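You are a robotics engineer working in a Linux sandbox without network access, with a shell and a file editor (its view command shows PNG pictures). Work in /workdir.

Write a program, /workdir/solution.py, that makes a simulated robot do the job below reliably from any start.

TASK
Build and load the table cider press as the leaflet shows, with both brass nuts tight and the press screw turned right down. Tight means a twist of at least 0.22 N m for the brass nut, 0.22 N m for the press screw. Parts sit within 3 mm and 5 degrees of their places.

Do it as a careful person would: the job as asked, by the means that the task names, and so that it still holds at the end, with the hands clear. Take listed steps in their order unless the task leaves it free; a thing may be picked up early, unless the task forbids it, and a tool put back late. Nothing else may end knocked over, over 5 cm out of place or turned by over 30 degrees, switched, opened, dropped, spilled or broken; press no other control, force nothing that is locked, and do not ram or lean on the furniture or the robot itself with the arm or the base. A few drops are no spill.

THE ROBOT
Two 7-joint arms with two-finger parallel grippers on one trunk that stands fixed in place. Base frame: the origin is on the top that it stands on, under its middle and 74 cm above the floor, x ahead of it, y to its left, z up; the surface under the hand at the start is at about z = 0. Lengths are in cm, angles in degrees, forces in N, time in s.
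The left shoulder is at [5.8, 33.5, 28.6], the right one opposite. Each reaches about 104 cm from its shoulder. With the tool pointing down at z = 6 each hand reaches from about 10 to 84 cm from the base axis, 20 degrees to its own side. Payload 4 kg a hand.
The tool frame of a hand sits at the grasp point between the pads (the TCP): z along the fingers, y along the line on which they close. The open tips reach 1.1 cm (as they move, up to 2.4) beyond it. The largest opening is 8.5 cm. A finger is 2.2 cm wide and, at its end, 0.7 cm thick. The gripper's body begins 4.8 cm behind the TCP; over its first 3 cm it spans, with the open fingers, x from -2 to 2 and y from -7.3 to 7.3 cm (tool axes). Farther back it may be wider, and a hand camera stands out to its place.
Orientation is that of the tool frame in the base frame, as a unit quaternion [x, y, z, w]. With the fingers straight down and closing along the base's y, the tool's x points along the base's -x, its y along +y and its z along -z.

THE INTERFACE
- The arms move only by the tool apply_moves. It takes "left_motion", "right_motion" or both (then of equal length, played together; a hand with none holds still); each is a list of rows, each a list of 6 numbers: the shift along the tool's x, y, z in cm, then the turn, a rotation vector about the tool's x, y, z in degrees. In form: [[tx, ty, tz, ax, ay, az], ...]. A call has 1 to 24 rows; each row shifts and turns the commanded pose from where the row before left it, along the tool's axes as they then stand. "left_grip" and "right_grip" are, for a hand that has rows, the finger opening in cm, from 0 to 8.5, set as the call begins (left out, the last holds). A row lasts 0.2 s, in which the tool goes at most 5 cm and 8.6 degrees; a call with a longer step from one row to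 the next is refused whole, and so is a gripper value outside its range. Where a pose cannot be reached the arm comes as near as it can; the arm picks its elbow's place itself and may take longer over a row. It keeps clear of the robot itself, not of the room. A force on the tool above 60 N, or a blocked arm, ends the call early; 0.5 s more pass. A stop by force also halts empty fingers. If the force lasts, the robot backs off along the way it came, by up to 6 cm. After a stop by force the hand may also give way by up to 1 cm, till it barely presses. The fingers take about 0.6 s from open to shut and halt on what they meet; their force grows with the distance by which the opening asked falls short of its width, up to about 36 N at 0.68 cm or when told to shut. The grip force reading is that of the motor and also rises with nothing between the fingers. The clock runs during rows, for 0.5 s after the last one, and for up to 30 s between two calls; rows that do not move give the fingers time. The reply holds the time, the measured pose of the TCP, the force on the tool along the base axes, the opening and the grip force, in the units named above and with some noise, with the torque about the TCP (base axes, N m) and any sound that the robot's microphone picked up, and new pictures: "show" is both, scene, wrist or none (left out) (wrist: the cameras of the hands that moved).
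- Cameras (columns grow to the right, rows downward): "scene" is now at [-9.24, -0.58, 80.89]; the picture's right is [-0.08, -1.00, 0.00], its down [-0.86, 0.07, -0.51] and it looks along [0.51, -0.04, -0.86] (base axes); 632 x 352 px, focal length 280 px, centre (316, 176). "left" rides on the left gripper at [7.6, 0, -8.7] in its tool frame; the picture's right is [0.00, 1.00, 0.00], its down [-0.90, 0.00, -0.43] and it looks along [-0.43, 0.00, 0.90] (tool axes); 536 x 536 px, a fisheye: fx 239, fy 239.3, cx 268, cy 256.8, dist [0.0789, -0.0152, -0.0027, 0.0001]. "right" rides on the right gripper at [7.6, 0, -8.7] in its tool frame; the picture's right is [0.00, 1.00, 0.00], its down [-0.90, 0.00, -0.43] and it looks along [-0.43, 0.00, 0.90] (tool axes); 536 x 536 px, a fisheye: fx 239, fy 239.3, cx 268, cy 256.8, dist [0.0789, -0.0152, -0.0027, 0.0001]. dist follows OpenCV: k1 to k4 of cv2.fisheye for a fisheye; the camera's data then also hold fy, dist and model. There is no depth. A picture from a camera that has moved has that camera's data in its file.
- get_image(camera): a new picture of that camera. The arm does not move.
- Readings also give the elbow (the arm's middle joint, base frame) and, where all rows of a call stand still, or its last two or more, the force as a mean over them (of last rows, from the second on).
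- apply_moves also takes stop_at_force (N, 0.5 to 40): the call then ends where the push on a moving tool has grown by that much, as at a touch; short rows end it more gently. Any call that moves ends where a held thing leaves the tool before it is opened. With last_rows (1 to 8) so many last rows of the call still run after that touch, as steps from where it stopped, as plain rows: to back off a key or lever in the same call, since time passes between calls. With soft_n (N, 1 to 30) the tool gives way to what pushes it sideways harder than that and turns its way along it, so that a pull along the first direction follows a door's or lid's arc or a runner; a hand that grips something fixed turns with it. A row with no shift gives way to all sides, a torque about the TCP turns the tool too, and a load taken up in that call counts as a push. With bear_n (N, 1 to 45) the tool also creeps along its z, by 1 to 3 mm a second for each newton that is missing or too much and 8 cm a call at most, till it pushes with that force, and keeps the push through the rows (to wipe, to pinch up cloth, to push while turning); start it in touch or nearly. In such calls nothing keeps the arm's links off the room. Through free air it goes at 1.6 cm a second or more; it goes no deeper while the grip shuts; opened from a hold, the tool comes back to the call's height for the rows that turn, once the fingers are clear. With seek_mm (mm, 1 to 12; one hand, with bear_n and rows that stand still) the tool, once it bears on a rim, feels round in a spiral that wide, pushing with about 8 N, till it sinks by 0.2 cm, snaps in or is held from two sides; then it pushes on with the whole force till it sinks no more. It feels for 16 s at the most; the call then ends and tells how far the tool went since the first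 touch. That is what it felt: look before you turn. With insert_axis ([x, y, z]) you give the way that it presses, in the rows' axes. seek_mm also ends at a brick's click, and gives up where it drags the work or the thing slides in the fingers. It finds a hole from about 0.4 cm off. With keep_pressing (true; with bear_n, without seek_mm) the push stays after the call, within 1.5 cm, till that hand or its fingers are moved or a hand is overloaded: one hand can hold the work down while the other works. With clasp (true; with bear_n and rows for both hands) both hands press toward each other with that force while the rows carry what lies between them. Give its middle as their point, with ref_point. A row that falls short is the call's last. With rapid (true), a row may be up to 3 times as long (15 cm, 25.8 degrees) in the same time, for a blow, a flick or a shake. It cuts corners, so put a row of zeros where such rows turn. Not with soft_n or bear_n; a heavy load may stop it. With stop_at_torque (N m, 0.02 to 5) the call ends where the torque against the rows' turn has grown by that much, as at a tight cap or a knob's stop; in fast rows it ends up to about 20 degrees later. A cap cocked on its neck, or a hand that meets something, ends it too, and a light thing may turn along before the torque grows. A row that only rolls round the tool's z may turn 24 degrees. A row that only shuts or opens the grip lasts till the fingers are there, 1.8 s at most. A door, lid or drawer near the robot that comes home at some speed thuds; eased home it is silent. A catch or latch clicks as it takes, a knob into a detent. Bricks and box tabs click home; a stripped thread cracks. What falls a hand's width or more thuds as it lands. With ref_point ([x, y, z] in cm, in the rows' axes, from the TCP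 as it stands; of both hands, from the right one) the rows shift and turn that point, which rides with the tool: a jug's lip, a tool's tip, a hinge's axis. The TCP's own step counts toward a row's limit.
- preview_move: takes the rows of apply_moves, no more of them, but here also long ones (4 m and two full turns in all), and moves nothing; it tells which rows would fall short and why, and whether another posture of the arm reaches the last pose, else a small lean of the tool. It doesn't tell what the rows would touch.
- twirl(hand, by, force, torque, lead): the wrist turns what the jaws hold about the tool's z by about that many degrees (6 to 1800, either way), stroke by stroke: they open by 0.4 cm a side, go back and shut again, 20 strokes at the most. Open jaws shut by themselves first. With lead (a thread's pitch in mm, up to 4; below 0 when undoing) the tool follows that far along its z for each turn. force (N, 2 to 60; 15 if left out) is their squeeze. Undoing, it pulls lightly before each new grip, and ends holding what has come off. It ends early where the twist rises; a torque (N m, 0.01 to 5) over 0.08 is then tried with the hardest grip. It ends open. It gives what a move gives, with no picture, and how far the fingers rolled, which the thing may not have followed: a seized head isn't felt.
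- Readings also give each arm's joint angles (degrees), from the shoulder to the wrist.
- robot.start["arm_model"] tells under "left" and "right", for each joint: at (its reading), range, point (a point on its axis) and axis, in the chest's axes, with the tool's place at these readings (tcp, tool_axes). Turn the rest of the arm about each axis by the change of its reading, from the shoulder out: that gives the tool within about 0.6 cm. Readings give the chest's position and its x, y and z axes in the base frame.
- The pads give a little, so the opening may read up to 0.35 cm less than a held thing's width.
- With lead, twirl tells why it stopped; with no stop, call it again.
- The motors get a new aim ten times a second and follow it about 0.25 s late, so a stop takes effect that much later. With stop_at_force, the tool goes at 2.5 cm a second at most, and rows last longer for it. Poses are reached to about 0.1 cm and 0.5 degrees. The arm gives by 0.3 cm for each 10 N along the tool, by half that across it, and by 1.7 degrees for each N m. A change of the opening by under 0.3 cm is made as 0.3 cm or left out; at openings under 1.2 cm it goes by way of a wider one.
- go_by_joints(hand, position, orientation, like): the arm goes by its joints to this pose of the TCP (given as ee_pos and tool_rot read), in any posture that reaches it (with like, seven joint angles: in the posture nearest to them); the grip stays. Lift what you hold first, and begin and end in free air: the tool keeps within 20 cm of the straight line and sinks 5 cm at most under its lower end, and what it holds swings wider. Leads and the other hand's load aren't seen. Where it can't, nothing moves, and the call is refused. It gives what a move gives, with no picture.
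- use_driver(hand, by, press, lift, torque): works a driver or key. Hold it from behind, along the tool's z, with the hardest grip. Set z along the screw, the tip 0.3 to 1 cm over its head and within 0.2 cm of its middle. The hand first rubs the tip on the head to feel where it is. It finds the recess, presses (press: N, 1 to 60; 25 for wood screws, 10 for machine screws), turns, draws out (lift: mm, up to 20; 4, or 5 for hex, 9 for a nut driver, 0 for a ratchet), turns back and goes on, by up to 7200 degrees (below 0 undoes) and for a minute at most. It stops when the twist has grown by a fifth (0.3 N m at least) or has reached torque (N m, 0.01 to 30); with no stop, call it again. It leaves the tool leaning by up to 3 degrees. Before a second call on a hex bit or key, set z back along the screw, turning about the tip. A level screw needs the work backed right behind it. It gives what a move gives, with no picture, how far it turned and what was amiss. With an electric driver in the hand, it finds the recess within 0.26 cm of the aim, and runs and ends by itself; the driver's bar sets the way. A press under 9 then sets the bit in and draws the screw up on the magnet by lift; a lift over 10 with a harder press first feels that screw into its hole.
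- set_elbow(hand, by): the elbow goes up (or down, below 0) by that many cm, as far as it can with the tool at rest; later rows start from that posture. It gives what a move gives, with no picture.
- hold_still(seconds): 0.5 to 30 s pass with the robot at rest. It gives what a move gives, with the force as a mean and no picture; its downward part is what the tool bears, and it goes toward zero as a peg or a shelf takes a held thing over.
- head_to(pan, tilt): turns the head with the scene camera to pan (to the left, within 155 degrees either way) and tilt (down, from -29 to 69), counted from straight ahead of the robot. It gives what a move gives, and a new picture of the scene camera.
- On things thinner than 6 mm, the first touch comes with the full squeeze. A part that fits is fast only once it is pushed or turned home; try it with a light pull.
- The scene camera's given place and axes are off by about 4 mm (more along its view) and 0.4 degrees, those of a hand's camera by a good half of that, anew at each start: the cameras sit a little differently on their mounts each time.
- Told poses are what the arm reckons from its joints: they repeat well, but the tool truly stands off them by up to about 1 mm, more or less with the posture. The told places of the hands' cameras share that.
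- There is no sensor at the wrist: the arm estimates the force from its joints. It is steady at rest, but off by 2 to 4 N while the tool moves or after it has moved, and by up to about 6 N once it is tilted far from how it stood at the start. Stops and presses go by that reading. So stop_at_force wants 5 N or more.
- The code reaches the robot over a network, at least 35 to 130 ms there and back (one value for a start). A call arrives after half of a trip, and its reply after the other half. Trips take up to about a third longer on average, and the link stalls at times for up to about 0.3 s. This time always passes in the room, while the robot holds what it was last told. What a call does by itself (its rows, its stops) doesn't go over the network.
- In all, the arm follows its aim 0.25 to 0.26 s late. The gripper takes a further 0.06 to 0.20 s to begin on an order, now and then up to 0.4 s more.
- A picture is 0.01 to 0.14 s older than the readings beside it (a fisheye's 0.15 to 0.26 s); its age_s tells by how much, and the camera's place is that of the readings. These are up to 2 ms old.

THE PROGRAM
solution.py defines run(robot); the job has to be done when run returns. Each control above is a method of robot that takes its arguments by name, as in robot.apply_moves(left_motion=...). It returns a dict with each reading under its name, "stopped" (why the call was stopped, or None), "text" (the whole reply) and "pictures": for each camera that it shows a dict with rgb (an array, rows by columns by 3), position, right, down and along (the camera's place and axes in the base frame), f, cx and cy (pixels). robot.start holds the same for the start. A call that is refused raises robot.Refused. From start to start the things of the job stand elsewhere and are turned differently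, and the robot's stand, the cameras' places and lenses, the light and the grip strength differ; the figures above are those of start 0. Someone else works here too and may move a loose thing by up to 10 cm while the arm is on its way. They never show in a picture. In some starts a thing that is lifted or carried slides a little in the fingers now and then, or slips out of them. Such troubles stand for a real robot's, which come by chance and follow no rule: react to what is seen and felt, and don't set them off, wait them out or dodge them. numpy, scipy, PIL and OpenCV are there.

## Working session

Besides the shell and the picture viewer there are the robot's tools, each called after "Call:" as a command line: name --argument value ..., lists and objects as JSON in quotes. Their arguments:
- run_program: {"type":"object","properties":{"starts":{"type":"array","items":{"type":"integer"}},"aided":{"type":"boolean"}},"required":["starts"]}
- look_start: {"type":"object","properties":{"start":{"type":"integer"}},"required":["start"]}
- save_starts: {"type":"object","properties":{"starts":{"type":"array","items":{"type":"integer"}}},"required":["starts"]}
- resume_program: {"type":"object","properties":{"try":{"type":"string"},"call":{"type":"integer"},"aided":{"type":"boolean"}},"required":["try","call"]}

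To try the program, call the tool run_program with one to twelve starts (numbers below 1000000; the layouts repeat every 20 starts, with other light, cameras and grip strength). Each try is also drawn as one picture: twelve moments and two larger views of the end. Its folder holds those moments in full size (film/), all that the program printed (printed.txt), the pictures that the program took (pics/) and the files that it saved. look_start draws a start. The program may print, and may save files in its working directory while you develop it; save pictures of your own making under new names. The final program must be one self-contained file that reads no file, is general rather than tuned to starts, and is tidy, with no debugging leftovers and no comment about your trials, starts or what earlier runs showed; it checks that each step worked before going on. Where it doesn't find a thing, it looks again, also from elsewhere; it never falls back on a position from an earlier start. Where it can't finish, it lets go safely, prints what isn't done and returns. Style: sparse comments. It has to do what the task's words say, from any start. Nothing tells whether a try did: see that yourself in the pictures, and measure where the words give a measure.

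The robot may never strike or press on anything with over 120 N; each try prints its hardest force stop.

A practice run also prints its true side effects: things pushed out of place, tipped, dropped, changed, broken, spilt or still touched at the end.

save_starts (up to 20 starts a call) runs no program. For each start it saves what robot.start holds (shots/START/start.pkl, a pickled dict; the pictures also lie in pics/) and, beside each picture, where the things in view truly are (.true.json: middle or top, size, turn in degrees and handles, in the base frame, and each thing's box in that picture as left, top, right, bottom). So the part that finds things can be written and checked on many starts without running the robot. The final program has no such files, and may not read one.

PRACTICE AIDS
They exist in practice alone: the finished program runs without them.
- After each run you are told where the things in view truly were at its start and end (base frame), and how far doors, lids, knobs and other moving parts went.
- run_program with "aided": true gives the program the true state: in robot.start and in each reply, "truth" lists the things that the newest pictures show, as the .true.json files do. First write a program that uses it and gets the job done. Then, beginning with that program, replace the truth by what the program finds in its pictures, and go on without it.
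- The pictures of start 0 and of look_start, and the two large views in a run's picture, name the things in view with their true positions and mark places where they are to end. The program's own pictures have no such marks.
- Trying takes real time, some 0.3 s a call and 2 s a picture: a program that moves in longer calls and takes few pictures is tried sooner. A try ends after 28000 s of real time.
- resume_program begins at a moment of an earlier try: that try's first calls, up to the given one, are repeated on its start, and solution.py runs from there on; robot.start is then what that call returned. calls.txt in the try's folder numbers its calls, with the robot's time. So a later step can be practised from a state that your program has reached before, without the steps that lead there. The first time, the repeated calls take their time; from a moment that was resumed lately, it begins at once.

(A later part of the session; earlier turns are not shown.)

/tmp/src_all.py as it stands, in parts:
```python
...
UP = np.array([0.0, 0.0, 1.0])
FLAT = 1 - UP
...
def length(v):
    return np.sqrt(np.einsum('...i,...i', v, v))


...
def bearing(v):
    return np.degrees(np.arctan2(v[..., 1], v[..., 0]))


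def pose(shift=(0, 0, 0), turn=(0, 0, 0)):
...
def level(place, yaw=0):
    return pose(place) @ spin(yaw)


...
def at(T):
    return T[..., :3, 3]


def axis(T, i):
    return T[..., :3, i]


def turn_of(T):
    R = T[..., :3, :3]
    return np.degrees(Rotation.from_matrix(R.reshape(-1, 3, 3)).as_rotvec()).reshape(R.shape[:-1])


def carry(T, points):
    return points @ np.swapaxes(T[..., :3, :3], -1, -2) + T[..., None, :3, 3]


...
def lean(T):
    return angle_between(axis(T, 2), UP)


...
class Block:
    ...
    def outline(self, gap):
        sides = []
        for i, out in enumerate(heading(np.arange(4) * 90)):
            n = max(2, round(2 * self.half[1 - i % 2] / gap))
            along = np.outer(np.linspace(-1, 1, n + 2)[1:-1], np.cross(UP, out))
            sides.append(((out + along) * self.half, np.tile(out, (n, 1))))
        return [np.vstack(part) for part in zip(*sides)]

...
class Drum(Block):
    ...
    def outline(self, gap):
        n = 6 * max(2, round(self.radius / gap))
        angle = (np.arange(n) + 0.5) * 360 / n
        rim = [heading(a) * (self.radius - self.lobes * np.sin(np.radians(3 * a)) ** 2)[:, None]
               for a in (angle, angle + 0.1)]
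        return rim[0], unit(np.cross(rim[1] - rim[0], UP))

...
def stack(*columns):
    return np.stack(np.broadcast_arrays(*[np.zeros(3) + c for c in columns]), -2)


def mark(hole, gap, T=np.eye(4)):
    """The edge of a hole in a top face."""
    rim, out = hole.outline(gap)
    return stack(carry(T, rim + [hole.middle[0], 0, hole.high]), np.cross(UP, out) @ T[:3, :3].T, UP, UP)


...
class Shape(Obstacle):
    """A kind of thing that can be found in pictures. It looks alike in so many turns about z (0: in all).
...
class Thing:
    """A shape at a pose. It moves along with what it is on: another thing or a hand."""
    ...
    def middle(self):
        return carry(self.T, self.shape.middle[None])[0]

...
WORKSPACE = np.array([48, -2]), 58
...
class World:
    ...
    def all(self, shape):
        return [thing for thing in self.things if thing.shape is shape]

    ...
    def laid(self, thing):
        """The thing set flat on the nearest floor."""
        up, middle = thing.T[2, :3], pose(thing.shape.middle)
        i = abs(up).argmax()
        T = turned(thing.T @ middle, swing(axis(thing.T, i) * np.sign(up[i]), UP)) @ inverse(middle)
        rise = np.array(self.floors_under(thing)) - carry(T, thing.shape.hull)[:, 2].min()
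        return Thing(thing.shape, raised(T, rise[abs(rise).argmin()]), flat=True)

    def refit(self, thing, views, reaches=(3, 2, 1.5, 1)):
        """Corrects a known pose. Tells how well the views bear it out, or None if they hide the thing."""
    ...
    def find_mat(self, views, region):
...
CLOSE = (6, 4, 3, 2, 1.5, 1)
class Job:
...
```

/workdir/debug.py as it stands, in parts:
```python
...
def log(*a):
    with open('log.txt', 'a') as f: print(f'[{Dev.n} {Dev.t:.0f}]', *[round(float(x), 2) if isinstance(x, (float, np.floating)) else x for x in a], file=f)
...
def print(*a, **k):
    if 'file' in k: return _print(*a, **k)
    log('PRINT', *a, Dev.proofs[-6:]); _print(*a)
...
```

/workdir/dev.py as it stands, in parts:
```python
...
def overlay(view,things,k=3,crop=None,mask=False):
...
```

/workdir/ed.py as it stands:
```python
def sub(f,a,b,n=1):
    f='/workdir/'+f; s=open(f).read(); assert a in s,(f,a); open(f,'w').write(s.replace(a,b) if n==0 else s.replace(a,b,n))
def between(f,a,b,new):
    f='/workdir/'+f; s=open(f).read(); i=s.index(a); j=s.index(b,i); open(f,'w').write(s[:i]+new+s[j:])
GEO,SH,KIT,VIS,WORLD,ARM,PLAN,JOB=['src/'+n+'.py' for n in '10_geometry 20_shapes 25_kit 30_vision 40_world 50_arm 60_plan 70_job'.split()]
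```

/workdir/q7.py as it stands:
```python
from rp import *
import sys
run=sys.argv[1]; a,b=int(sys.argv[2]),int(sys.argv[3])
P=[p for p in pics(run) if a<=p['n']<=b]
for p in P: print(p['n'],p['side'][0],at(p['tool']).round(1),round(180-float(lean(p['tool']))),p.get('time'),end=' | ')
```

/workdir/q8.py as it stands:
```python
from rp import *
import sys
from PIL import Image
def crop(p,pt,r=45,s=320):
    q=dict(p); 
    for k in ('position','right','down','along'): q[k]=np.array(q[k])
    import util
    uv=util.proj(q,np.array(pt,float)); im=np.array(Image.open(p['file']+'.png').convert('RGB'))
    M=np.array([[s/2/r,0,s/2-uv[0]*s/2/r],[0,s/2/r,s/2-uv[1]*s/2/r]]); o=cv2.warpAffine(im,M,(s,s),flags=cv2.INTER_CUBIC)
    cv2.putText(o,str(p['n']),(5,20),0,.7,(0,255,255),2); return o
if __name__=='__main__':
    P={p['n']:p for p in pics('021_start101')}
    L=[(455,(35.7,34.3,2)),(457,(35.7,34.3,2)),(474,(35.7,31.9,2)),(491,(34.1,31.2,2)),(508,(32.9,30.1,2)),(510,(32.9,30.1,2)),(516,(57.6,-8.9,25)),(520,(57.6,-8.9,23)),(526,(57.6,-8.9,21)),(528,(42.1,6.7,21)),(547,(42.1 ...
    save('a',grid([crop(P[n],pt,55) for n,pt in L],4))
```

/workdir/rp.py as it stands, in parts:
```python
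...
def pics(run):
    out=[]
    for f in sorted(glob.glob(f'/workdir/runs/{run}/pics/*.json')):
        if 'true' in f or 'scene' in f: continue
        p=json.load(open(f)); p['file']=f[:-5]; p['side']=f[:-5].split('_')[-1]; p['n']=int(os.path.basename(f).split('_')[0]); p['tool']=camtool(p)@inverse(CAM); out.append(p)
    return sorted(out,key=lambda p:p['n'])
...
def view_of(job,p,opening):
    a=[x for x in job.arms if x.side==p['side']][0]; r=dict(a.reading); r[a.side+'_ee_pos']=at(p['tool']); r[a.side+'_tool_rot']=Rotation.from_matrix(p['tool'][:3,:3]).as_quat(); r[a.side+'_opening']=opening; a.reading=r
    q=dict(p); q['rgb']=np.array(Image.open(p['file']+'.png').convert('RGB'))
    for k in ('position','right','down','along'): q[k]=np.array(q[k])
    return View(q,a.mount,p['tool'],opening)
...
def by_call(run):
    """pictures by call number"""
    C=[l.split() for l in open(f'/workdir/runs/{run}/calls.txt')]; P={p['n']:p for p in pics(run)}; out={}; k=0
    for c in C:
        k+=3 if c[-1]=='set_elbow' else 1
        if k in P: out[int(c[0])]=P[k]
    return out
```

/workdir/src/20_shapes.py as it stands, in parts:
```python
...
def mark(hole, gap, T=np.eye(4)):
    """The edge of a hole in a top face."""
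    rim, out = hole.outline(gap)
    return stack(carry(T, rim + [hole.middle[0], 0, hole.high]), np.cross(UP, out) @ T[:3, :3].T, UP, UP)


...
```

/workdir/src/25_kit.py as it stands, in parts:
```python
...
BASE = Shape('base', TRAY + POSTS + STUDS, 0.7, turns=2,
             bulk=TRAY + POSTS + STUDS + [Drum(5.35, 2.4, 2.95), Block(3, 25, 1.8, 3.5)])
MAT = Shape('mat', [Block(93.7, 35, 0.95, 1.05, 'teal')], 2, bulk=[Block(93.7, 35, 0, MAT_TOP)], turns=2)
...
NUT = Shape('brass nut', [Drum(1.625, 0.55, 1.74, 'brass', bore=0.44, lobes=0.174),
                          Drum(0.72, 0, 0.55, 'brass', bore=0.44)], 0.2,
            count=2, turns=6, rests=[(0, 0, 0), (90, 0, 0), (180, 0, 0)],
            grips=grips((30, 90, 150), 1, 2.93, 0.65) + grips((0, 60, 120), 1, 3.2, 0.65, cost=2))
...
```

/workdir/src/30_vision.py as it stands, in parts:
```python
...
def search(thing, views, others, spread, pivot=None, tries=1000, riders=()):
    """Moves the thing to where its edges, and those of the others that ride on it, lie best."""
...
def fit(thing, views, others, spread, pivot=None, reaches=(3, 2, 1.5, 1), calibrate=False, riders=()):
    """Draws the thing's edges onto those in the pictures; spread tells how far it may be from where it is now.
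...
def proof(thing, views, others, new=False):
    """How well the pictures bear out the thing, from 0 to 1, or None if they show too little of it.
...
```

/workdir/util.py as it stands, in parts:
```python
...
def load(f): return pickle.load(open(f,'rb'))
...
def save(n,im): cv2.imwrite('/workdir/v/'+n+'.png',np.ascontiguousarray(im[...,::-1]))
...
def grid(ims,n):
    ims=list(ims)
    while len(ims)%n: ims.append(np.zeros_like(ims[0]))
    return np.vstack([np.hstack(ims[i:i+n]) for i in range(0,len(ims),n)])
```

```bash
cd /workdir && export OMP_NUM_THREADS=1 && python3 q7.py 021_start106 555 660; echo; python3 q7.py 020_start86 470 512; echo; cat > q12.py <<'E'
from q8 import *
P={p['n']:p for p in pics('021_start106')}
pt=(42.1,26.4,1.5)
L=[n for n in sorted(P) if 540<n<660 and length((at(P[n]['tool'])-pt)*FLAT)<25]
ims=[crop(P[n],pt,50,260) for n in L][:15]
P={p['n']:p for p in pics('020_start86')}
L=[n for n in sorted(P) if 440<n<520 and length((at(P[n]['tool'])-pt)*FLAT)<20]
ims+=[crop(P[n],pt,50,260) for n in L][:9]
save('a',grid(ims,6))
E
python3 q12.py
```

```text
556 r [18.5 17.1 21.3] 0 None | 558 r [27.4 28.7 21.3] 0 None | 560 r [36.4 17.  21.2] 0 None | 565 l [ 8.5 14.6 21.2] 0 None | 567 l [47.4 30.4 17.9] 36 None | 570 l [42.1 26.1  7.8] 36 None | 572 l [29.7 32.4 21.3] 0 None | 575 l [19.6 48.  21.5] 0 None | 577 l [21.6 28.7 26.2] 0 None | 580 l [29.9 19.8 21.4] 0 None | 582 l [42.7  7.1 21.3] 0 None | 584 l [52.6 22.6 21.3] 0 None | 586 l [65.4 10.  21.3] 0 None | 588 l [52.6 -2.8 21.3] 0 None | 590 l [ 39.8 -15.6  21.3] 0 None | 592 l [27.2 -2.8 21.3] 0 None | 594 l [14.4  9.9 21.3] 0 None | 596 l [ 5.5 16.  21.4] 0 None | 600 r [ 42.3 -30.9  21.4] 0 None | 602 r [ 55.  -18.3  21.2] 0 None | 604 r [66.8 -9.3 21.2] 0 None | 606 r [ 76.  -22.8  19.6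] 15 None | 608 r [ 66.8 -34.8  21.2] 0 None | 612 r [ 57.9 -41.   21.2] 0 None | 615 r [38.5 20.3 15.3] 48 None | 617 r [41.6 26.4  8.6] 43 None | 625 r [ 50.9 -18.2  26.7] 54 None | 628 r [ 50.7 -18.2  24.1] 54 None | 635 r [ 50.8 -18.2  23.7] 54 None | 643 r [ 51.1 -18.5  26.6] 55 None | 645 r [ 39.1 -17.   35.1] 0 None | 647 r [49.  -7.3 35.1] 0 None | 649 r [50.  -0.9 22.2] 0 None | 651 r [ 34.6 -12.6  22.2] 0 None | 653 r [ 40.8 -20.5  22.2] 0 None | 655 r [ 58.9 -11.7  22.2] 0 None | 657 r [52.4 -5.7 21.2] 0 None | 659 r [35.9  6.  21.3] 0 None | 
470 r [ 47.8 -41.   21.1] 0 None | 472 r [ 39.  -29.3  21.2] 0 None | 475 r [ 30.  -15.5  21.2] 0 None | 478 r [20.   0.1 21.2] 0 None | 483 l [19.8 45.5 21.3] 0 None | 486 l [ 7.2 12.8 21.3] 0 None | 489 l [ 9.  12.3 21.3] 0 None | 491 l [22.7  3.3 21.3] 0 None | 493 l [34.3 19.8 21.3] 0 None | 495 l [44.3 35.2 21.4] 0 None | 497 l [27.8 48.9 21.2] 0 None | 499 l [24.3 32.8 21.3] 0 None | 501 l [57.  22.3 21.3] 0 None | 503 l [66.  10.6 21.3] 0 None | 505 l [57.  -3.2 21.2] 0 None | 507 l [44.3  9.7 21.3] 0 None | 509 l [24.  -3.  21.3] 0 None | 511 l [ 36.7 -15.7  21.3] 0 None | 
```

View /workdir/v/a.png

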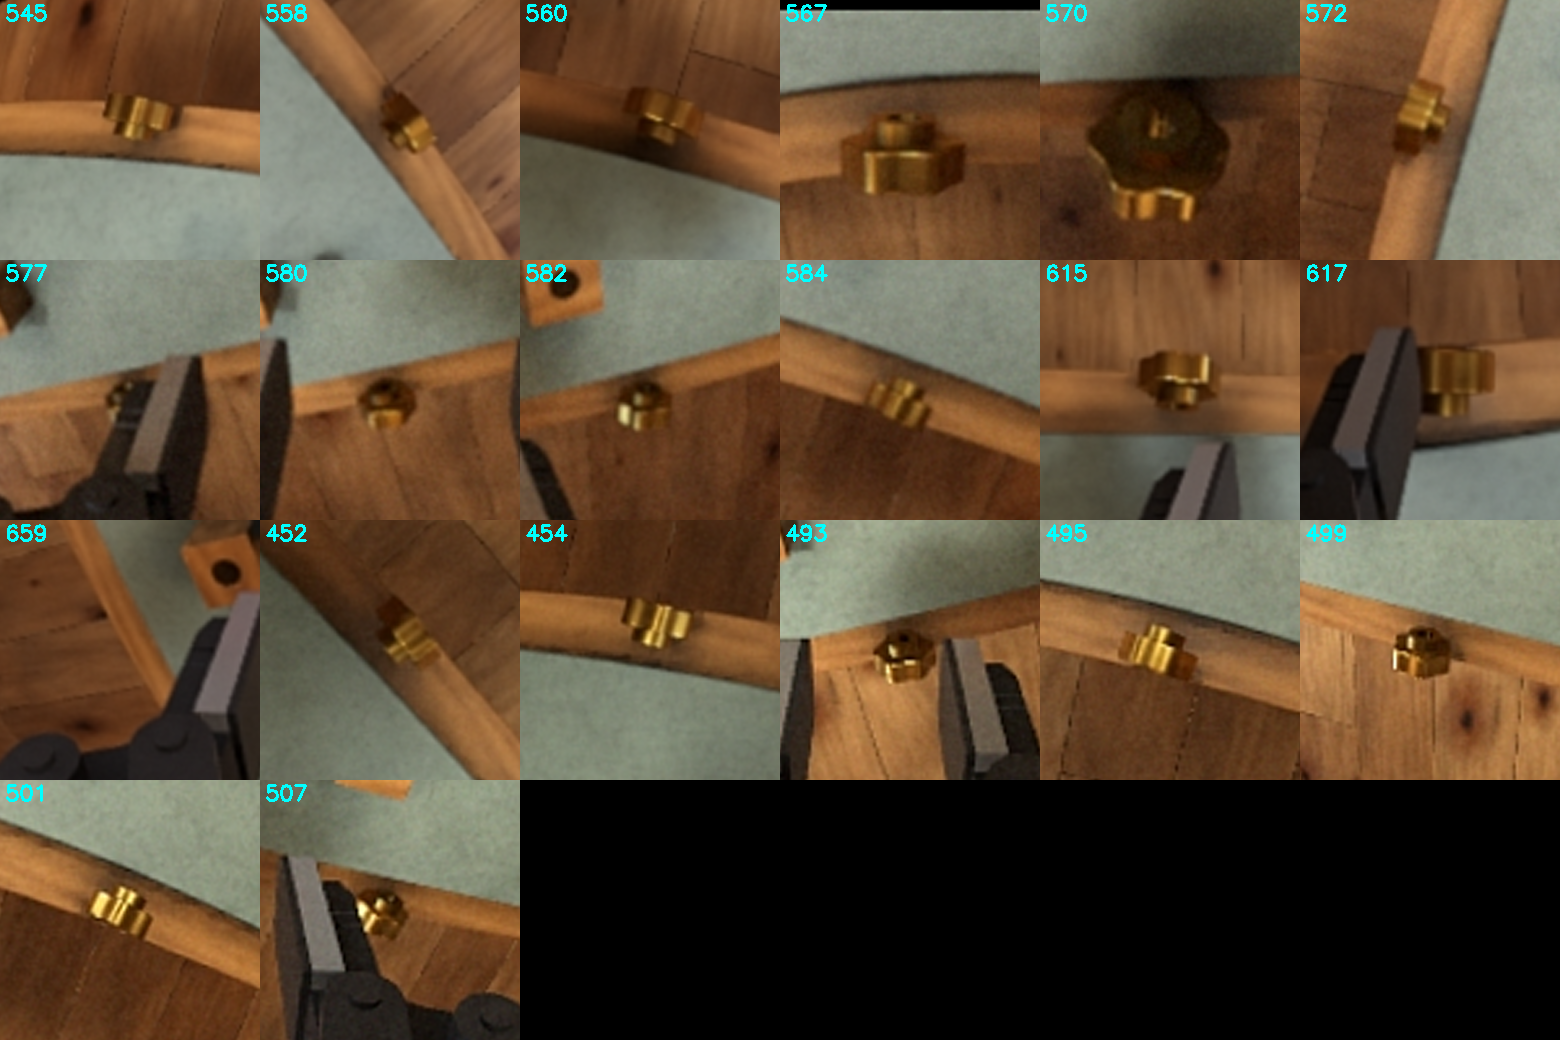

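```bash
cd /workdir && export OMP_NUM_THREADS=1 && nproc && cat > n1.py <<'E'
# collect nut cases -> /tmp/nuts.pkl : (name, run, state n or None, mounts, T, [(pic n, opening)], truth-way)
from rp import *
import re,rp
cases=[]
for d in sorted(glob.glob('runs/02*')+glob.glob('runs/016*')):
    run=os.path.basename(d)
    if not os.path.exists(d+'/log.txt'): continue
    L=open(d+'/log.txt').read().split('\n'); B=by_call(run); cur=None
    for l in L:
        m=re.match(r'\[(\d+) ',l)
        if not m: continue
        n=int(m[1])
        if 'BRING' in l: cur=dict(run=run,n=n,views=[],place=None,rel=None,hand=[]) if 'brass nut' in l else None
        if cur is None: continue
        if ' plan ' in l and '[' in l[12:]: cur['place']=np.array(l[12:].split('[')[1].split(']')[0].split(),float)
        if ' confirm ' in l and n in B: cur['views'].append(B[n]['n'])
        if ' picked ' in l: cur['picked']=n
        if ' sight ' in l and n in B: cur['hand'].append(B[n]['n'])
        if ' seated ' in l and n in B: cur['rel']=B[n]['n']; cur['reln']=n; cases.append(cur); cur=None
print(len(cases)); pickle.dump(cases,open('/tmp/nuts.pkl','wb'))
for c in cases: print(c)
E
python3 n1.py
```

```text
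1
9
{'run': '016_start57', 'n': 445, 'views': [], 'place': array([33.9 , 19.3 ,  2.07]), 'rel': 475, 'hand': [466, 469], 'picked': 454, 'reln': 465}
{'run': '016_start63', 'n': 396, 'views': [], 'place': array([30.26, 27.43,  2.07]), 'rel': 435, 'hand': [429], 'picked': 404, 'reln': 415}
{'run': '016_start68', 'n': 400, 'views': [412], 'place': array([27.27, 29.53,  2.07]), 'rel': 429, 'hand': [], 'picked': 408, 'reln': 419}
{'run': '020_start72', 'n': 402, 'views': [], 'place': array([28.18, 26.91,  2.07]), 'rel': 435, 'hand': [], 'picked': 410, 'reln': 421}
{'run': '020_start74', 'n': 516, 'views': [], 'place': array([37.37, 27.9 ,  2.07]), 'rel': 549, 'hand': [543], 'picked': 524, 'reln': 535}
{'run': '020_start78', 'n': 469, 'views': [], 'place': array([45.15, 26.  ,  2.07]), 'rel': 502, 'hand': [493], 'picked': 477, 'reln': 488}
{'run': '020_start80', 'n': 433, 'views': [], 'place': array([31.02, 14.48,  2.07]), 'rel': 469, 'hand': [], 'picked': 442, 'reln': 453}
{'run': '020_start84', 'n': 453, 'views': [], 'place': array([28.36, 26.81,  2.07]), 'rel': 496, 'hand': [], 'picked': 461, 'reln': 472}
{'run': '020_start86', 'n': 375, 'views': [], 'place': array([23.96, 24.5 ,  2.07]), 'rel': 404, 'hand': [395], 'picked': 383, 'reln': 394}
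```

```bash
cd /workdir && export OMP_NUM_THREADS=1 && python3 q7.py 021_start103 400 600; echo; echo; python3 q7.py 021_start101 440 580; cat /tmp/c102.py 2>/dev/null; ls q*.py; cat q9.py q10.py | head -60
```

```text
403 r [40.7 -6.1 27.4] 0 None | 406 r [40.8 -6.1 24.9] 0 None | 412 r [40.8 -6.2 24.4] 0 None | 415 r [21.  29.4 16.2] 0 None | 417 r [21.  29.4  9.1] 0 None | 423 r [35.1 -0.5 26.6] 0 None | 426 r [35.2 -0.5 24.3] 0 None | 432 r [35.2 -0.5 26.6] 0 None | 434 r [22.5 32.1 16. ] 0 None | 436 r [25.4 33.6  9.1] 0 None | 443 r [ 50.8 -16.   26.9] 0 None | 446 r [ 50.7 -16.   24.4] 0 None | 452 r [ 50.7 -16.   26.4] 0 None | 454 r [23.8 25.1 15.7] 0 None | 456 r [30.5 27.5  8.9] 0 None | 463 r [35.4 -0.3 27.5] 0 None | 466 r [35.2 -0.4 25.1] 0 None | 472 r [35.2 -0.5 27.7] 1 None | 474 r [24.5 13.  15.9] 0 None | 476 r [31.6 14.2  8.9] 0 None | 482 r [ 50.5 -16.1  27.6] 0 None | 485 r [ 50.7 -16.   25.1] 0 None | 492 r [ 50.6 -16.1  27.7] 0 None | 494 r [ 50.6 -16.   26.7] 0 None | 497 r [ 50.6 -15.8  26.5] 0 None | 512 r [ 50.6 -15.8  26.7] 0 None | 514 r [ 50.6 -16.   26.8] 0 None | 516 r [35.2 -0.3 26.7] 0 None | 519 r [35.2 -0.1 26.6] 0 None | 534 r [35.1 -0.3 26.8] 0 None | 536 r [35.2 -0.5 26.7] 0 None | 538 r [28.2 13.7 17.2] 24 None | 540 r [34.2 17.  10.3] 25 None | 547 r [42.5 -9.2 31.5] 50 None | 550 r [42.6 -9.3 29. ] 49 None | 558 r [42.5 -9.2 29.4] 49 None | 560 r [42.9 -8.2 28.7] 0 None | 562 r [43.  -8.  28.7] 0 None | 576 r [42.9 -8.1 28.8] 0 None | 578 r [42.9 -8.4 28.8] 0 None | 

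444 l [42.2  6.5 27.5] 0 None | 447 l [42.3  6.6 25.2] 0 None | 453 l [42.2  6.6 27.8] 0 None | 455 l [33.9 27.5 15.8] 12 None | 457 l [35.7 34.3  8.9] 12 None | 463 l [33.5 38.  22.3] 0 None | 465 l [24.  31.8 22.3] 0 None | 468 l [24.6 22.2 22.3] 0 None | 470 l [37.  25.7 22.3] 0 None | 472 l [29.8 28.1 15.9] 12 None | 474 l [35.7 31.9  8.8] 12 None | 481 l [32.7 35.5 22.3] 0 None | 483 l [23.6 27.9 22.3] 0 None | 485 l [25.7 18.9 22.3] 0 None | 487 l [40.4 21.  22.3] 0 None | 489 l [29.5 25.9 15.8] 12 None | 491 l [34.1 31.2  8.9] 12 None | 499 l [33.3 33.8 22.3] 0 None | 501 l [23.5 29.8 22.3] 0 None | 503 l [22.  19.9 22.3] 0 None | 505 l [34.6 21.1 22.2] 0 None | 508 r [29.  24.4 15.7] 0 None | 510 r [32.9 30.1  8.9] 0 None | 516 r [57.4 -9.  27.5] 3 None | 520 r [57.6 -8.9 25. ] 3 None | 526 r [57.7 -8.9 27.4] 3 None | 528 r [42.1  6.7 26.6] 0 None | 531 r [42.1  6.9 26.6] 0 None | 547 r [42.1  6.9 26.6] 0 None | 549 r [42.1  6.6 26.7] 0 None | 551 r [57.6 -8.9 26.6] 0 None | 554 r [57.6 -8.7 26.6] 0 None | 572 r [57.6 -8.7 25.3] 0 None | 574 r [57.6 -8.9 25.3] 0 None | 576 r [57.6 -8.9 25.3] 0 None | 578 r [57.6 -8.7 25.3] 0 None | q1.py
q10.py
q11.py
q12.py
q2.py
q3.py
q4.py
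q5.py
q6.py
q7.py
q8.py
q9.py
from q8 import *
P={p['n']:p for p in pics('021_start106')}
N=(42.1,26.4,2.5); S=(50.5,-15.9,21)
L=[(462,N,70),(469,N,55),(567,N,55),(570,N,70),(615,N,55),(617,N,70),(625,(50.5,-16,25),80),(628,(50.5,-16,23),80),(635,(50.5,-16,22),80),(643,S,80),(645,S,55),(647,S,55),(655,S,70),(675,S,70),(765,S,70),(859,S,70)]
save('a',grid([crop(P[n],pt,r) for n,pt,r in L],4))
from q8 import *
P={p['n']:p for p in pics('021_start102')}
L=[(n,(40.5,-12.5,6),95) for n in (298,310,313,319,330,341,371,382,386,392,404,415,443,457,463,475)]
save('a',grid([crop(P[n],pt,r) for n,pt,r in L],4))
```

```bash
cd /workdir && export OMP_NUM_THREADS=1 && cat > n1.py <<'E'
from rp import *
import re,rp
cal={}
for d in sorted(glob.glob('runs/02*')):
    run=os.path.basename(d); P=[p for p in pics(run) if p['n']>0]
    job=Job(rp._R); W=job.world
    if P[0]['side']!=P[2]['side'] or P[3]['side']==P[0]['side']: print(run,'odd'); continue
    V=[view_of(job,p,8.5) for p in P[:16]]
    c=np.mean([at(p['tool']@pose((2,0,0))) for p in P[:3]],0)*FLAT
    base=Thing(BASE,level(c+1.2*UP,135),True); W.things.append(base)
    for v in V[:3],V[3:6]:
        search(base, v, [], [1.2, 1.2, 0, 0, 0, 4], tries=300)
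        fit(base, v, [], [1, 1, 0, 0, 0, 3], reaches=(5, 5, 4, 3, 2, 1.5, 1), calibrate=True)
    W.find_mat(V,WORKSPACE)
    cal[run]=([a.mount.copy() for a in job.arms],base.T,W.all(MAT)[0].T)
    print(run,at(base.T),proof(base,V[:6],[]),flush=True)
pickle.dump(cal,open('/workdir/cal.pkl','wb'))
E
time python3 n1.py
```

```text
020_start71 [42.75 -8.13  1.2 ] 0.7550520152521432
020_start72 [42.73 -8.19  1.2 ] 0.65896364180868
020_start73 [42.76 -8.21  1.2 ] 0.7209442455778732
020_start74 [42.72 -8.18  1.2 ] 0.7386891576644317
020_start75 [42.79 -8.22  1.2 ] 0.7022709680672518
020_start78 [46.36 -4.58  1.2 ] 0.6918395688827976
020_start79 [49.75 -0.88  1.2 ] 0.541852550606352
020_start80 [42.78 -8.02  1.2 ] 0.7036196769924732
020_start84 [42.67 -8.13  1.2 ] 0.6252283364150101
020_start86 [42.63 -8.26  1.2 ] 0.5872329009155133
020_start87 [42.62 -8.09  1.2 ] 0.7062201636963735
020_start89 [42.79 -8.22  1.2 ] 0.5719770284337686
021_start100 [42.89 -8.17  1.2 ] 0.7224379063402575
021_start101 [49.9 -1.1  1.2] 0.6903953179719355
021_start102 [42.87 -8.18  1.2 ] 0.7053766791928173
021_start103 [42.73 -8.05  1.2 ] 0.6894449658753438
021_start104 [42.88 -8.19  1.2 ] 0.552703340045646
021_start105 [42.89 -8.19  1.2 ] 0.6871961053133528
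021_start106 [42.85 -8.14  1.2 ] 0.5944035519884779
021_start107 [42.78 -8.    1.2 ] 0.7694011461238832
021_start108 [42.84 -8.16  1.2 ] 0.7513831040927802
021_start109 [42.82 -8.32  1.2 ] 0.6912525823773016
021_start110 [49.93 -1.06  1.2 ] 0.7298259278424981
021_start111 [42.74 -7.98  1.2 ] 0.6928676360150732
real	0m49.270s
user	0m47.432s
sys	0m0.696s
```

```bash
cd /workdir && export OMP_NUM_THREADS=1 && cat > nc.py <<'E'
from rp import *
import rp
CAL=load('/workdir/cal.pkl')
def world(run):
    job=Job(rp._R); m,B,M=CAL[run]
    for a,x in zip(job.arms,m): a.mount[:]=x
    job.world.things+= [Thing(MAT,M,True),Thing(BASE,B,True)]
    return job
def picks():
    for run in CAL:
        P=[p for p in pics(run) if p['n']>0]; B=CAL[run][1]; studs=carry(B,np.array([[-11,0,0],[11,0,0.]]))
        for i,p in enumerate(P[:-3]):
            z=at(p['tool'])[2]; q=P[i+1]['tool']
            if 8.4<z<9.0 and 180-lean(p['tool'])<26 and length((studs-at(q))*FLAT).min()<1.5 and 27.2<at(q)[2]<28.3 and i>60:
                yield run,P[i-1],p,P[i+1:i+6]
E
cat > n2.py <<'E'
from nc import *
OVER=pose(2.29*UP,(180,0,0))
COLLAR=Shape('collar',[Drum(0.72,0,0.55,'brass')],0.2)
def both(W,T,views,flat=True):
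    out=[]
    for X in (T,T@OVER):
        t=W.laid(Thing(NUT,X)); 
        if X is not T:
            eye=at(views[-1].frame); body=carry(T,1.74*UP[None])[0]; 
        search(t,views,W.things,[.5,.5,0,0,0,30 if lean(X)<45 or lean(X)>135 else 8],tries=300)
        s=W.refit(t,views,CLOSE)
        c=proof(Thing(COLLAR,t.T),views,W.things+[t])
        out+=[s and round(s,2),c and round(c,2)]
    return out
if __name__=='__main__':
  for run,a,b,after in picks():
    job=world(run); W=job.world; V=[view_of(job,a,8.5),view_of(job,b,4.7)]
    T=level(at(b['tool'])*FLAT+1.2*UP,bearing(axis(b['tool'],0)))
    t=Thing(NUT,T,True); search(t,V,W.things,[1.5,1.5,0,0,0,30],tries=1500); W.refit(t,V,CLOSE)
    print(run,b['n'],t.middle,both(W,t.T,V[:1]),both(W,t.T,V),flush=True)
E
time python3 n2.py
```

```text
020_start71 421 [35.45 26.24  2.07] [np.float64(0.91), None, np.float64(0.67), np.float64(0.08)] [np.float64(0.85), None, np.float64(0.37), np.float64(0.13)]
020_start71 441 [24.56 26.23  2.07] [np.float64(0.82), None, np.float64(0.52), np.float64(0.06)] [np.float64(0.77), None, np.float64(0.45), np.float64(0.14)]
020_start72 435 [33.12 21.98  2.07] [np.float64(0.9), None, np.float64(0.68), np.float64(0.14)] [np.float64(0.83), None, np.float64(0.34), np.float64(0.14)]
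020_start72 454 [28.14 26.92  2.07] [np.float64(0.93), None, np.float64(0.67), np.float64(0.09)] [np.float64(0.83), None, np.float64(0.38), np.float64(0.18)]
020_start73 442 [25.81 19.91  2.07] [np.float64(0.82), None, np.float64(0.5), np.float64(0.12)] [np.float64(0.82), None, np.float64(0.43), np.float64(0.24)]
020_start73 462 [33.24 21.84  2.07] [np.float64(0.8), None, np.float64(0.4), np.float64(0.14)] [np.float64(0.79), None, np.float64(0.45), np.float64(0.14)]
020_start74 553 [28.41 29.68  2.07] [np.float64(0.87), None, np.float64(0.71), np.float64(0.2)] [np.float64(0.83), None, np.float64(0.43), np.float64(0.19)]
020_start74 572 [37.39 27.91  2.07] [np.float64(0.87), None, np.float64(0.69), np.float64(0.13)] [np.float64(0.83), None, np.float64(0.46), np.float64(0.21)]
020_start75 432 [33.65 13.79  2.07] [np.float64(0.96), None, np.float64(0.67), np.float64(0.03)] [np.float64(0.81), None, np.float64(0.31), np.float64(0.11)]
020_start75 452 [31.21 28.1   2.07] [np.float64(0.97), None, np.float64(0.64), np.float64(0.07)] [np.float64(0.83), None, np.float64(0.4), np.float64(0.21)]
020_start78 504 [29.08 30.76  2.07] [np.float64(0.93), None, np.float64(0.63), np.float64(0.08)] [np.float64(0.84), None, np.float64(0.4), np.float64(0.14)]
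020_start78 524 [45.14 25.99  2.07] [np.float64(0.91), None, np.float64(0.61), np.float64(0.06)] [np.float64(0.81), None, np.float64(0.31), np.float64(0.07)]
020_start79 507 [40.35 37.42  2.07] [np.float64(0.93), None, np.float64(0.67), np.float64(0.09)] [np.float64(0.86), None, np.float64(0.4), np.float64(0.18)]
020_start79 527 [40.27 29.03  2.07] [np.float64(0.85), None, np.float64(0.51), np.float64(0.17)] [np.float64(0.75), None, np.float64(0.35), np.float64(0.1)]
020_start80 450 [27.91 24.4   2.07] [np.float64(0.91), None, np.float64(0.72), np.float64(0.22)] [np.float64(0.86), None, np.float64(0.45), np.float64(0.18)]
020_start80 489 [31.06 14.49  2.07] [np.float64(0.87), None, np.float64(0.71), np.float64(0.19)] [np.float64(0.85), None, np.float64(0.35), np.float64(0.19)]
020_start84 506 [28.33 26.8   2.07] [np.float64(0.93), None, np.float64(0.7), np.float64(0.18)] [np.float64(0.83), None, np.float64(0.39), np.float64(0.21)]
020_start86 426 [23.91 24.55  2.07] [np.float64(0.92), None, np.float64(0.69), np.float64(0.11)] [np.float64(0.73), None, np.float64(0.33), np.float64(0.17)]
020_start87 527 [35.22 21.36  2.07] [np.float64(0.91), None, np.float64(0.71), np.float64(0.19)] [np.float64(0.86), None, np.float64(0.41), np.float64(0.18)]
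020_start87 561 [25.77 18.66  2.07] [np.float64(0.95), None, np.float64(0.67), np.float64(0.08)] [np.float64(0.81), None, np.float64(0.38), np.float64(0.23)]
020_start89 491 [28.19 26.85  2.07] [np.float64(0.9), None, np.float64(0.7), np.float64(0.19)] [np.float64(0.79), None, np.float64(0.37), np.float64(0.14)]
020_start89 511 [32.02 18.39  2.07] [np.float64(0.91), None, np.float64(0.67), np.float64(0.07)] [np.float64(0.82), None, np.float64(0.41), np.float64(0.15)]
021_start100 465 [27.78 24.35  2.07] [np.float64(0.88), None, np.float64(0.69), np.float64(0.16)] [np.float64(0.87), None, np.float64(0.46), np.float64(0.14)]
021_start100 486 [30.87 14.53  2.07] [np.float64(0.91), None, np.float64(0.69), np.float64(0.13)] [np.float64(0.81), None, np.float64(0.34), np.float64(0.19)]
021_start101 437 [37.66 28.65  2.07] [np.float64(0.84), None, np.float64(0.66), np.float64(0.12)] [np.float64(0.77), None, np.float64(0.49), np.float64(0.18)]
021_start101 510 [32.9  30.14  2.07] [np.float64(0.69), None, np.float64(0.63), np.float64(0.04)] [np.float64(0.4), None, np.float64(0.67), np.float64(0.16)]
021_start102 606 [28.23 26.92  2.07] [np.float64(0.94), None, np.float64(0.71), np.float64(0.23)] [np.float64(0.84), None, np.float64(0.33), np.float64(0.12)]
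021_start102 626 [34.74 24.63  2.07] [np.float64(0.94), None, np.float64(0.69), np.float64(0.11)] [np.float64(0.87), None, np.float64(0.47), np.float64(0.22)]
021_start103 456 [30.43 27.49  2.07] [np.float64(0.92), None, np.float64(0.69), np.float64(0.23)] [np.float64(0.82), None, np.float64(0.37), np.float64(0.14)]
021_start103 476 [31.47 14.26  2.07] [np.float64(0.94), None, np.float64(0.68), np.float64(0.03)] [np.float64(0.85), None, np.float64(0.35), np.float64(0.09)]
021_start104 507 [28.23 26.92  2.07] [np.float64(0.89), None, np.float64(0.68), np.float64(0.14)] [np.float64(0.84), None, np.float64(0.36), np.float64(0.1)]
021_start104 528 [37.87 30.85  2.07] [np.float64(0.56), None, np.float64(0.41), np.float64(0.11)] [np.float64(0.3), None, np.float64(0.35), np.float64(0.12)]
021_start105 472 [25.03 20.89  2.07] [np.float64(0.93), None, np.float64(0.68), np.float64(0.1)] [np.float64(0.81), None, np.float64(0.48), np.float64(0.13)]
021_start105 492 [33.23 21.9   2.07] [np.float64(0.86), None, np.float64(0.49), np.float64(0.08)] [np.float64(0.82), None, np.float64(0.48), np.float64(0.14)]
021_start106 445 [23.79 24.55  2.07] [np.float64(0.91), None, np.float64(0.69), np.float64(0.14)] [np.float64(0.83), None, np.float64(0.4), np.float64(0.18)]
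021_start107 495 [35.31 21.54  2.07] [np.float64(0.81), None, np.float64(0.73), np.float64(0.27)] [np.float64(0.81), None, np.float64(0.42), np.float64(0.25)]
021_start107 515 [25.77 18.79  2.07] [np.float64(0.89), None, np.float64(0.74), np.float64(0.26)] [np.float64(0.73), None, np.float64(0.44), np.float64(0.21)]
021_start108 433 [27.33 29.43  2.07] [np.float64(0.87), None, np.float64(0.58), np.float64(0.07)] [np.float64(0.86), None, np.float64(0.45), np.float64(0.16)]
021_start108 454 [30.78 18.19  2.07] [np.float64(0.92), None, np.float64(0.69), np.float64(0.13)] [np.float64(0.83), None, np.float64(0.44), np.float64(0.23)]
021_start109 527 [32.17 18.29  2.07] [np.float64(0.91), None, np.float64(0.66), np.float64(0.04)] [np.float64(0.83), None, np.float64(0.44), np.float64(0.24)]
021_start109 546 [23.51 20.87  2.07] [np.float64(0.93), None, np.float64(0.69), np.float64(0.13)] [np.float64(0.8), None, np.float64(0.38), np.float64(0.22)]
021_start110 459 [45.52 30.77  2.07] [np.float64(0.89), None, np.float64(0.65), np.float64(0.18)] [np.float64(0.85), None, np.float64(0.41), np.float64(0.11)]
021_start110 479 [41.34 33.24  2.07] [np.float64(0.77), None, np.float64(0.55), np.float64(0.12)] [np.float64(0.8), None, np.float64(0.49), np.float64(0.15)]
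021_start111 450 [24.53 26.27  2.07] [np.float64(0.87), None, np.float64(0.54), np.float64(0.04)] [np.float64(0.86), None, np.float64(0.37), np.float64(0.12)]
021_start111 469 [35.43 26.28  2.07] [np.float64(0.84), None, np.float64(0.51), np.float64(0.13)] [np.float64(0.84), None, np.float64(0.43), np.float64(0.14)]
real	0m21.452s
user	0m20.898s
sys	0m0.620s
```

```bash
cd /workdir && export OMP_NUM_THREADS=1 && cat > n3.py <<'E'
from n2 import *
ims=[]
for run,a,b,after in picks():
  if (run,b['n']) in (('021_start101',510),('021_start104',528)):
    job=world(run); W=job.world; V=[view_of(job,a,8.5),view_of(job,b,4.7)]
    T=level(at(b['tool'])*FLAT+1.2*UP,bearing(axis(b['tool'],0)))
    for X in (T,W.laid(Thing(NUT,T@OVER)).T):
        t=Thing(NUT,X,True); search(t,V,W.things,[1.5,1.5,0,0,0,30],tries=1500); print(W.refit(t,V,CLOSE))
        ims+=[overlay(v,[t],k=k,crop=(t.middle,380)) for v,k in zip(V,(7,5))]
save('a',grid(ims,4))
E
python3 n3.py
```

```text
0.41529084254594734
0.6692733318891686
0.307636879195846
0.35203326503844223
```

View /workdir/v/a.png

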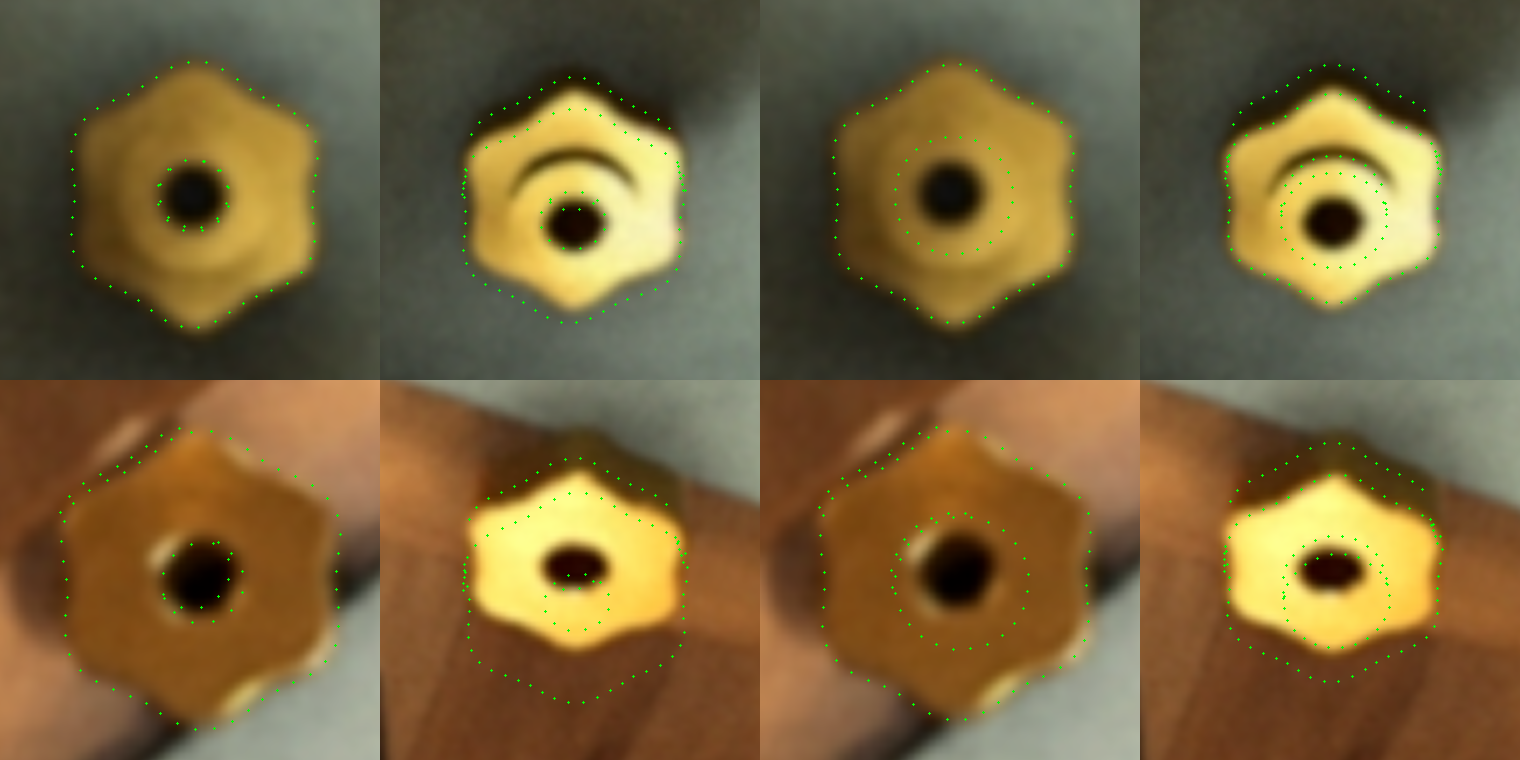

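```bash
cd /workdir && export OMP_NUM_THREADS=1 && python3 - <<'E'
from ed import *
sub(SH,'''    """The edge of a hole in a top face."""
    rim, out = hole.outline(gap)
    return stack(carry(T, rim + [hole.middle[0], 0, hole.high]), np.cross(UP, out) @ T[:3, :3].T, UP, UP)''',
'''    """The edge of a hole in a top face."""
    (rim, out), up = hole.outline(gap), axis(T, 2)
    return stack(carry(T, rim + [hole.middle[0], 0, hole.high]), np.cross(UP, out) @ T[:3, :3].T, up, up)''')
E
cat > n4.py <<'E'
from nc import *
def nut(r,h,b=.4):
    return Shape('brass nut', [Drum(1.625, 0.55, 1.74, 'brass', bore=0.44, lobes=0.174), Drum(r, 0.55-h, 0.55, 'brass', bore=b)], 0.2,
            marks=[mark(Drum(b,0,h-.55),.2,pose(turn=(180,0,0)))], count=2, turns=6)
sets=[]
def add(run,L,T,spread):
    job=world(run); P={p['n']:p for p in pics(run)}; V=[view_of(job,P[n],o) for n,o in L]
    t=Thing(nut(.8,.55),T); search(t,V,job.world.things,spread,tries=4000); fit(t,V,job.world.things,[.2,.2,.2,3,3,5],reaches=CLOSE[2:]); print(t.middle,turn_of(t.T),lean(t.T),proof(t,V,job.world.things))
    sets.append((job.world,V,t.T))
add('021_start101',[(508,8.5),(510,4.7)],pose((32.9,30.1,2.94),(180,0,0)),[.3,.3,.1,0,0,30])
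add('021_start106',[(545,8.5),(560,8.5),(572,8.5),(584,8.5),(615,8.5)],level((42,25.8,1.5),150)@pose(turn=(90,0,0)),[1,1,.3,30,30,30])
add('020_start86',[(454,8.5),(495,8.5),(499,8.5),(501,8.5)],level((42,25.8,1.5),150)@pose(turn=(90,0,0)),[1,1,.3,30,30,30])
for h in .45,.55,.65,.75:
  for r in .72,.78,.84,.9,.96:
    o=[]
    for W,V,T in sets:
        t=Thing(nut(r,h),T); fit(t,V,W.things,[.1,.1,.1,2,2,3],reaches=CLOSE[2:]); o.append(proof(t,V,W.things))
    print(h,r,np.array(o))
ims=[overlay(v,[Thing(nut(.84,.55),T)],k=7,crop=(at(T),380)) for W,V,T in sets for v in V]
save('a',grid(ims,4))
E
python3 n4.py
```

```text
[32.89 30.08  2.  ] [-179.39    6.79   -0.3 ] 179.48560702751516 0.7386182936368342
[41.57 25.79  1.73] [ 75.87  91.95 115.5 ] 90.93442951226297 0.1761909735488938
[41.06 26.31  1.56] [ 10.88 107.38  83.55] 94.52233266937137 0.27072984447362203
0.45 0.72 [0.7  0.17 0.26]
0.45 0.78 [0.71 0.17 0.27]
0.45 0.84 [0.77 0.16 0.27]
0.45 0.9 [0.8  0.17 0.26]
0.45 0.96 [0.71 0.16 0.26]
0.55 0.72 [0.71 0.18 0.29]
0.55 0.78 [0.71 0.18 0.29]
0.55 0.84 [0.79 0.18 0.28]
0.55 0.9 [0.81 0.18 0.27]
0.55 0.96 [0.73 0.18 0.28]
0.65 0.72 [0.7  0.17 0.28]
0.65 0.78 [0.71 0.17 0.28]
0.65 0.84 [0.77 0.17 0.27]
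0.65 0.9 [0.8  0.17 0.25]
0.65 0.96 [0.72 0.18 0.26]
0.75 0.72 [0.7  0.14 0.23]
0.75 0.78 [0.71 0.14 0.24]
0.75 0.84 [0.77 0.13 0.23]
0.75 0.9 [0.8  0.13 0.23]
0.75 0.96 [0.72 0.13 0.24]
```

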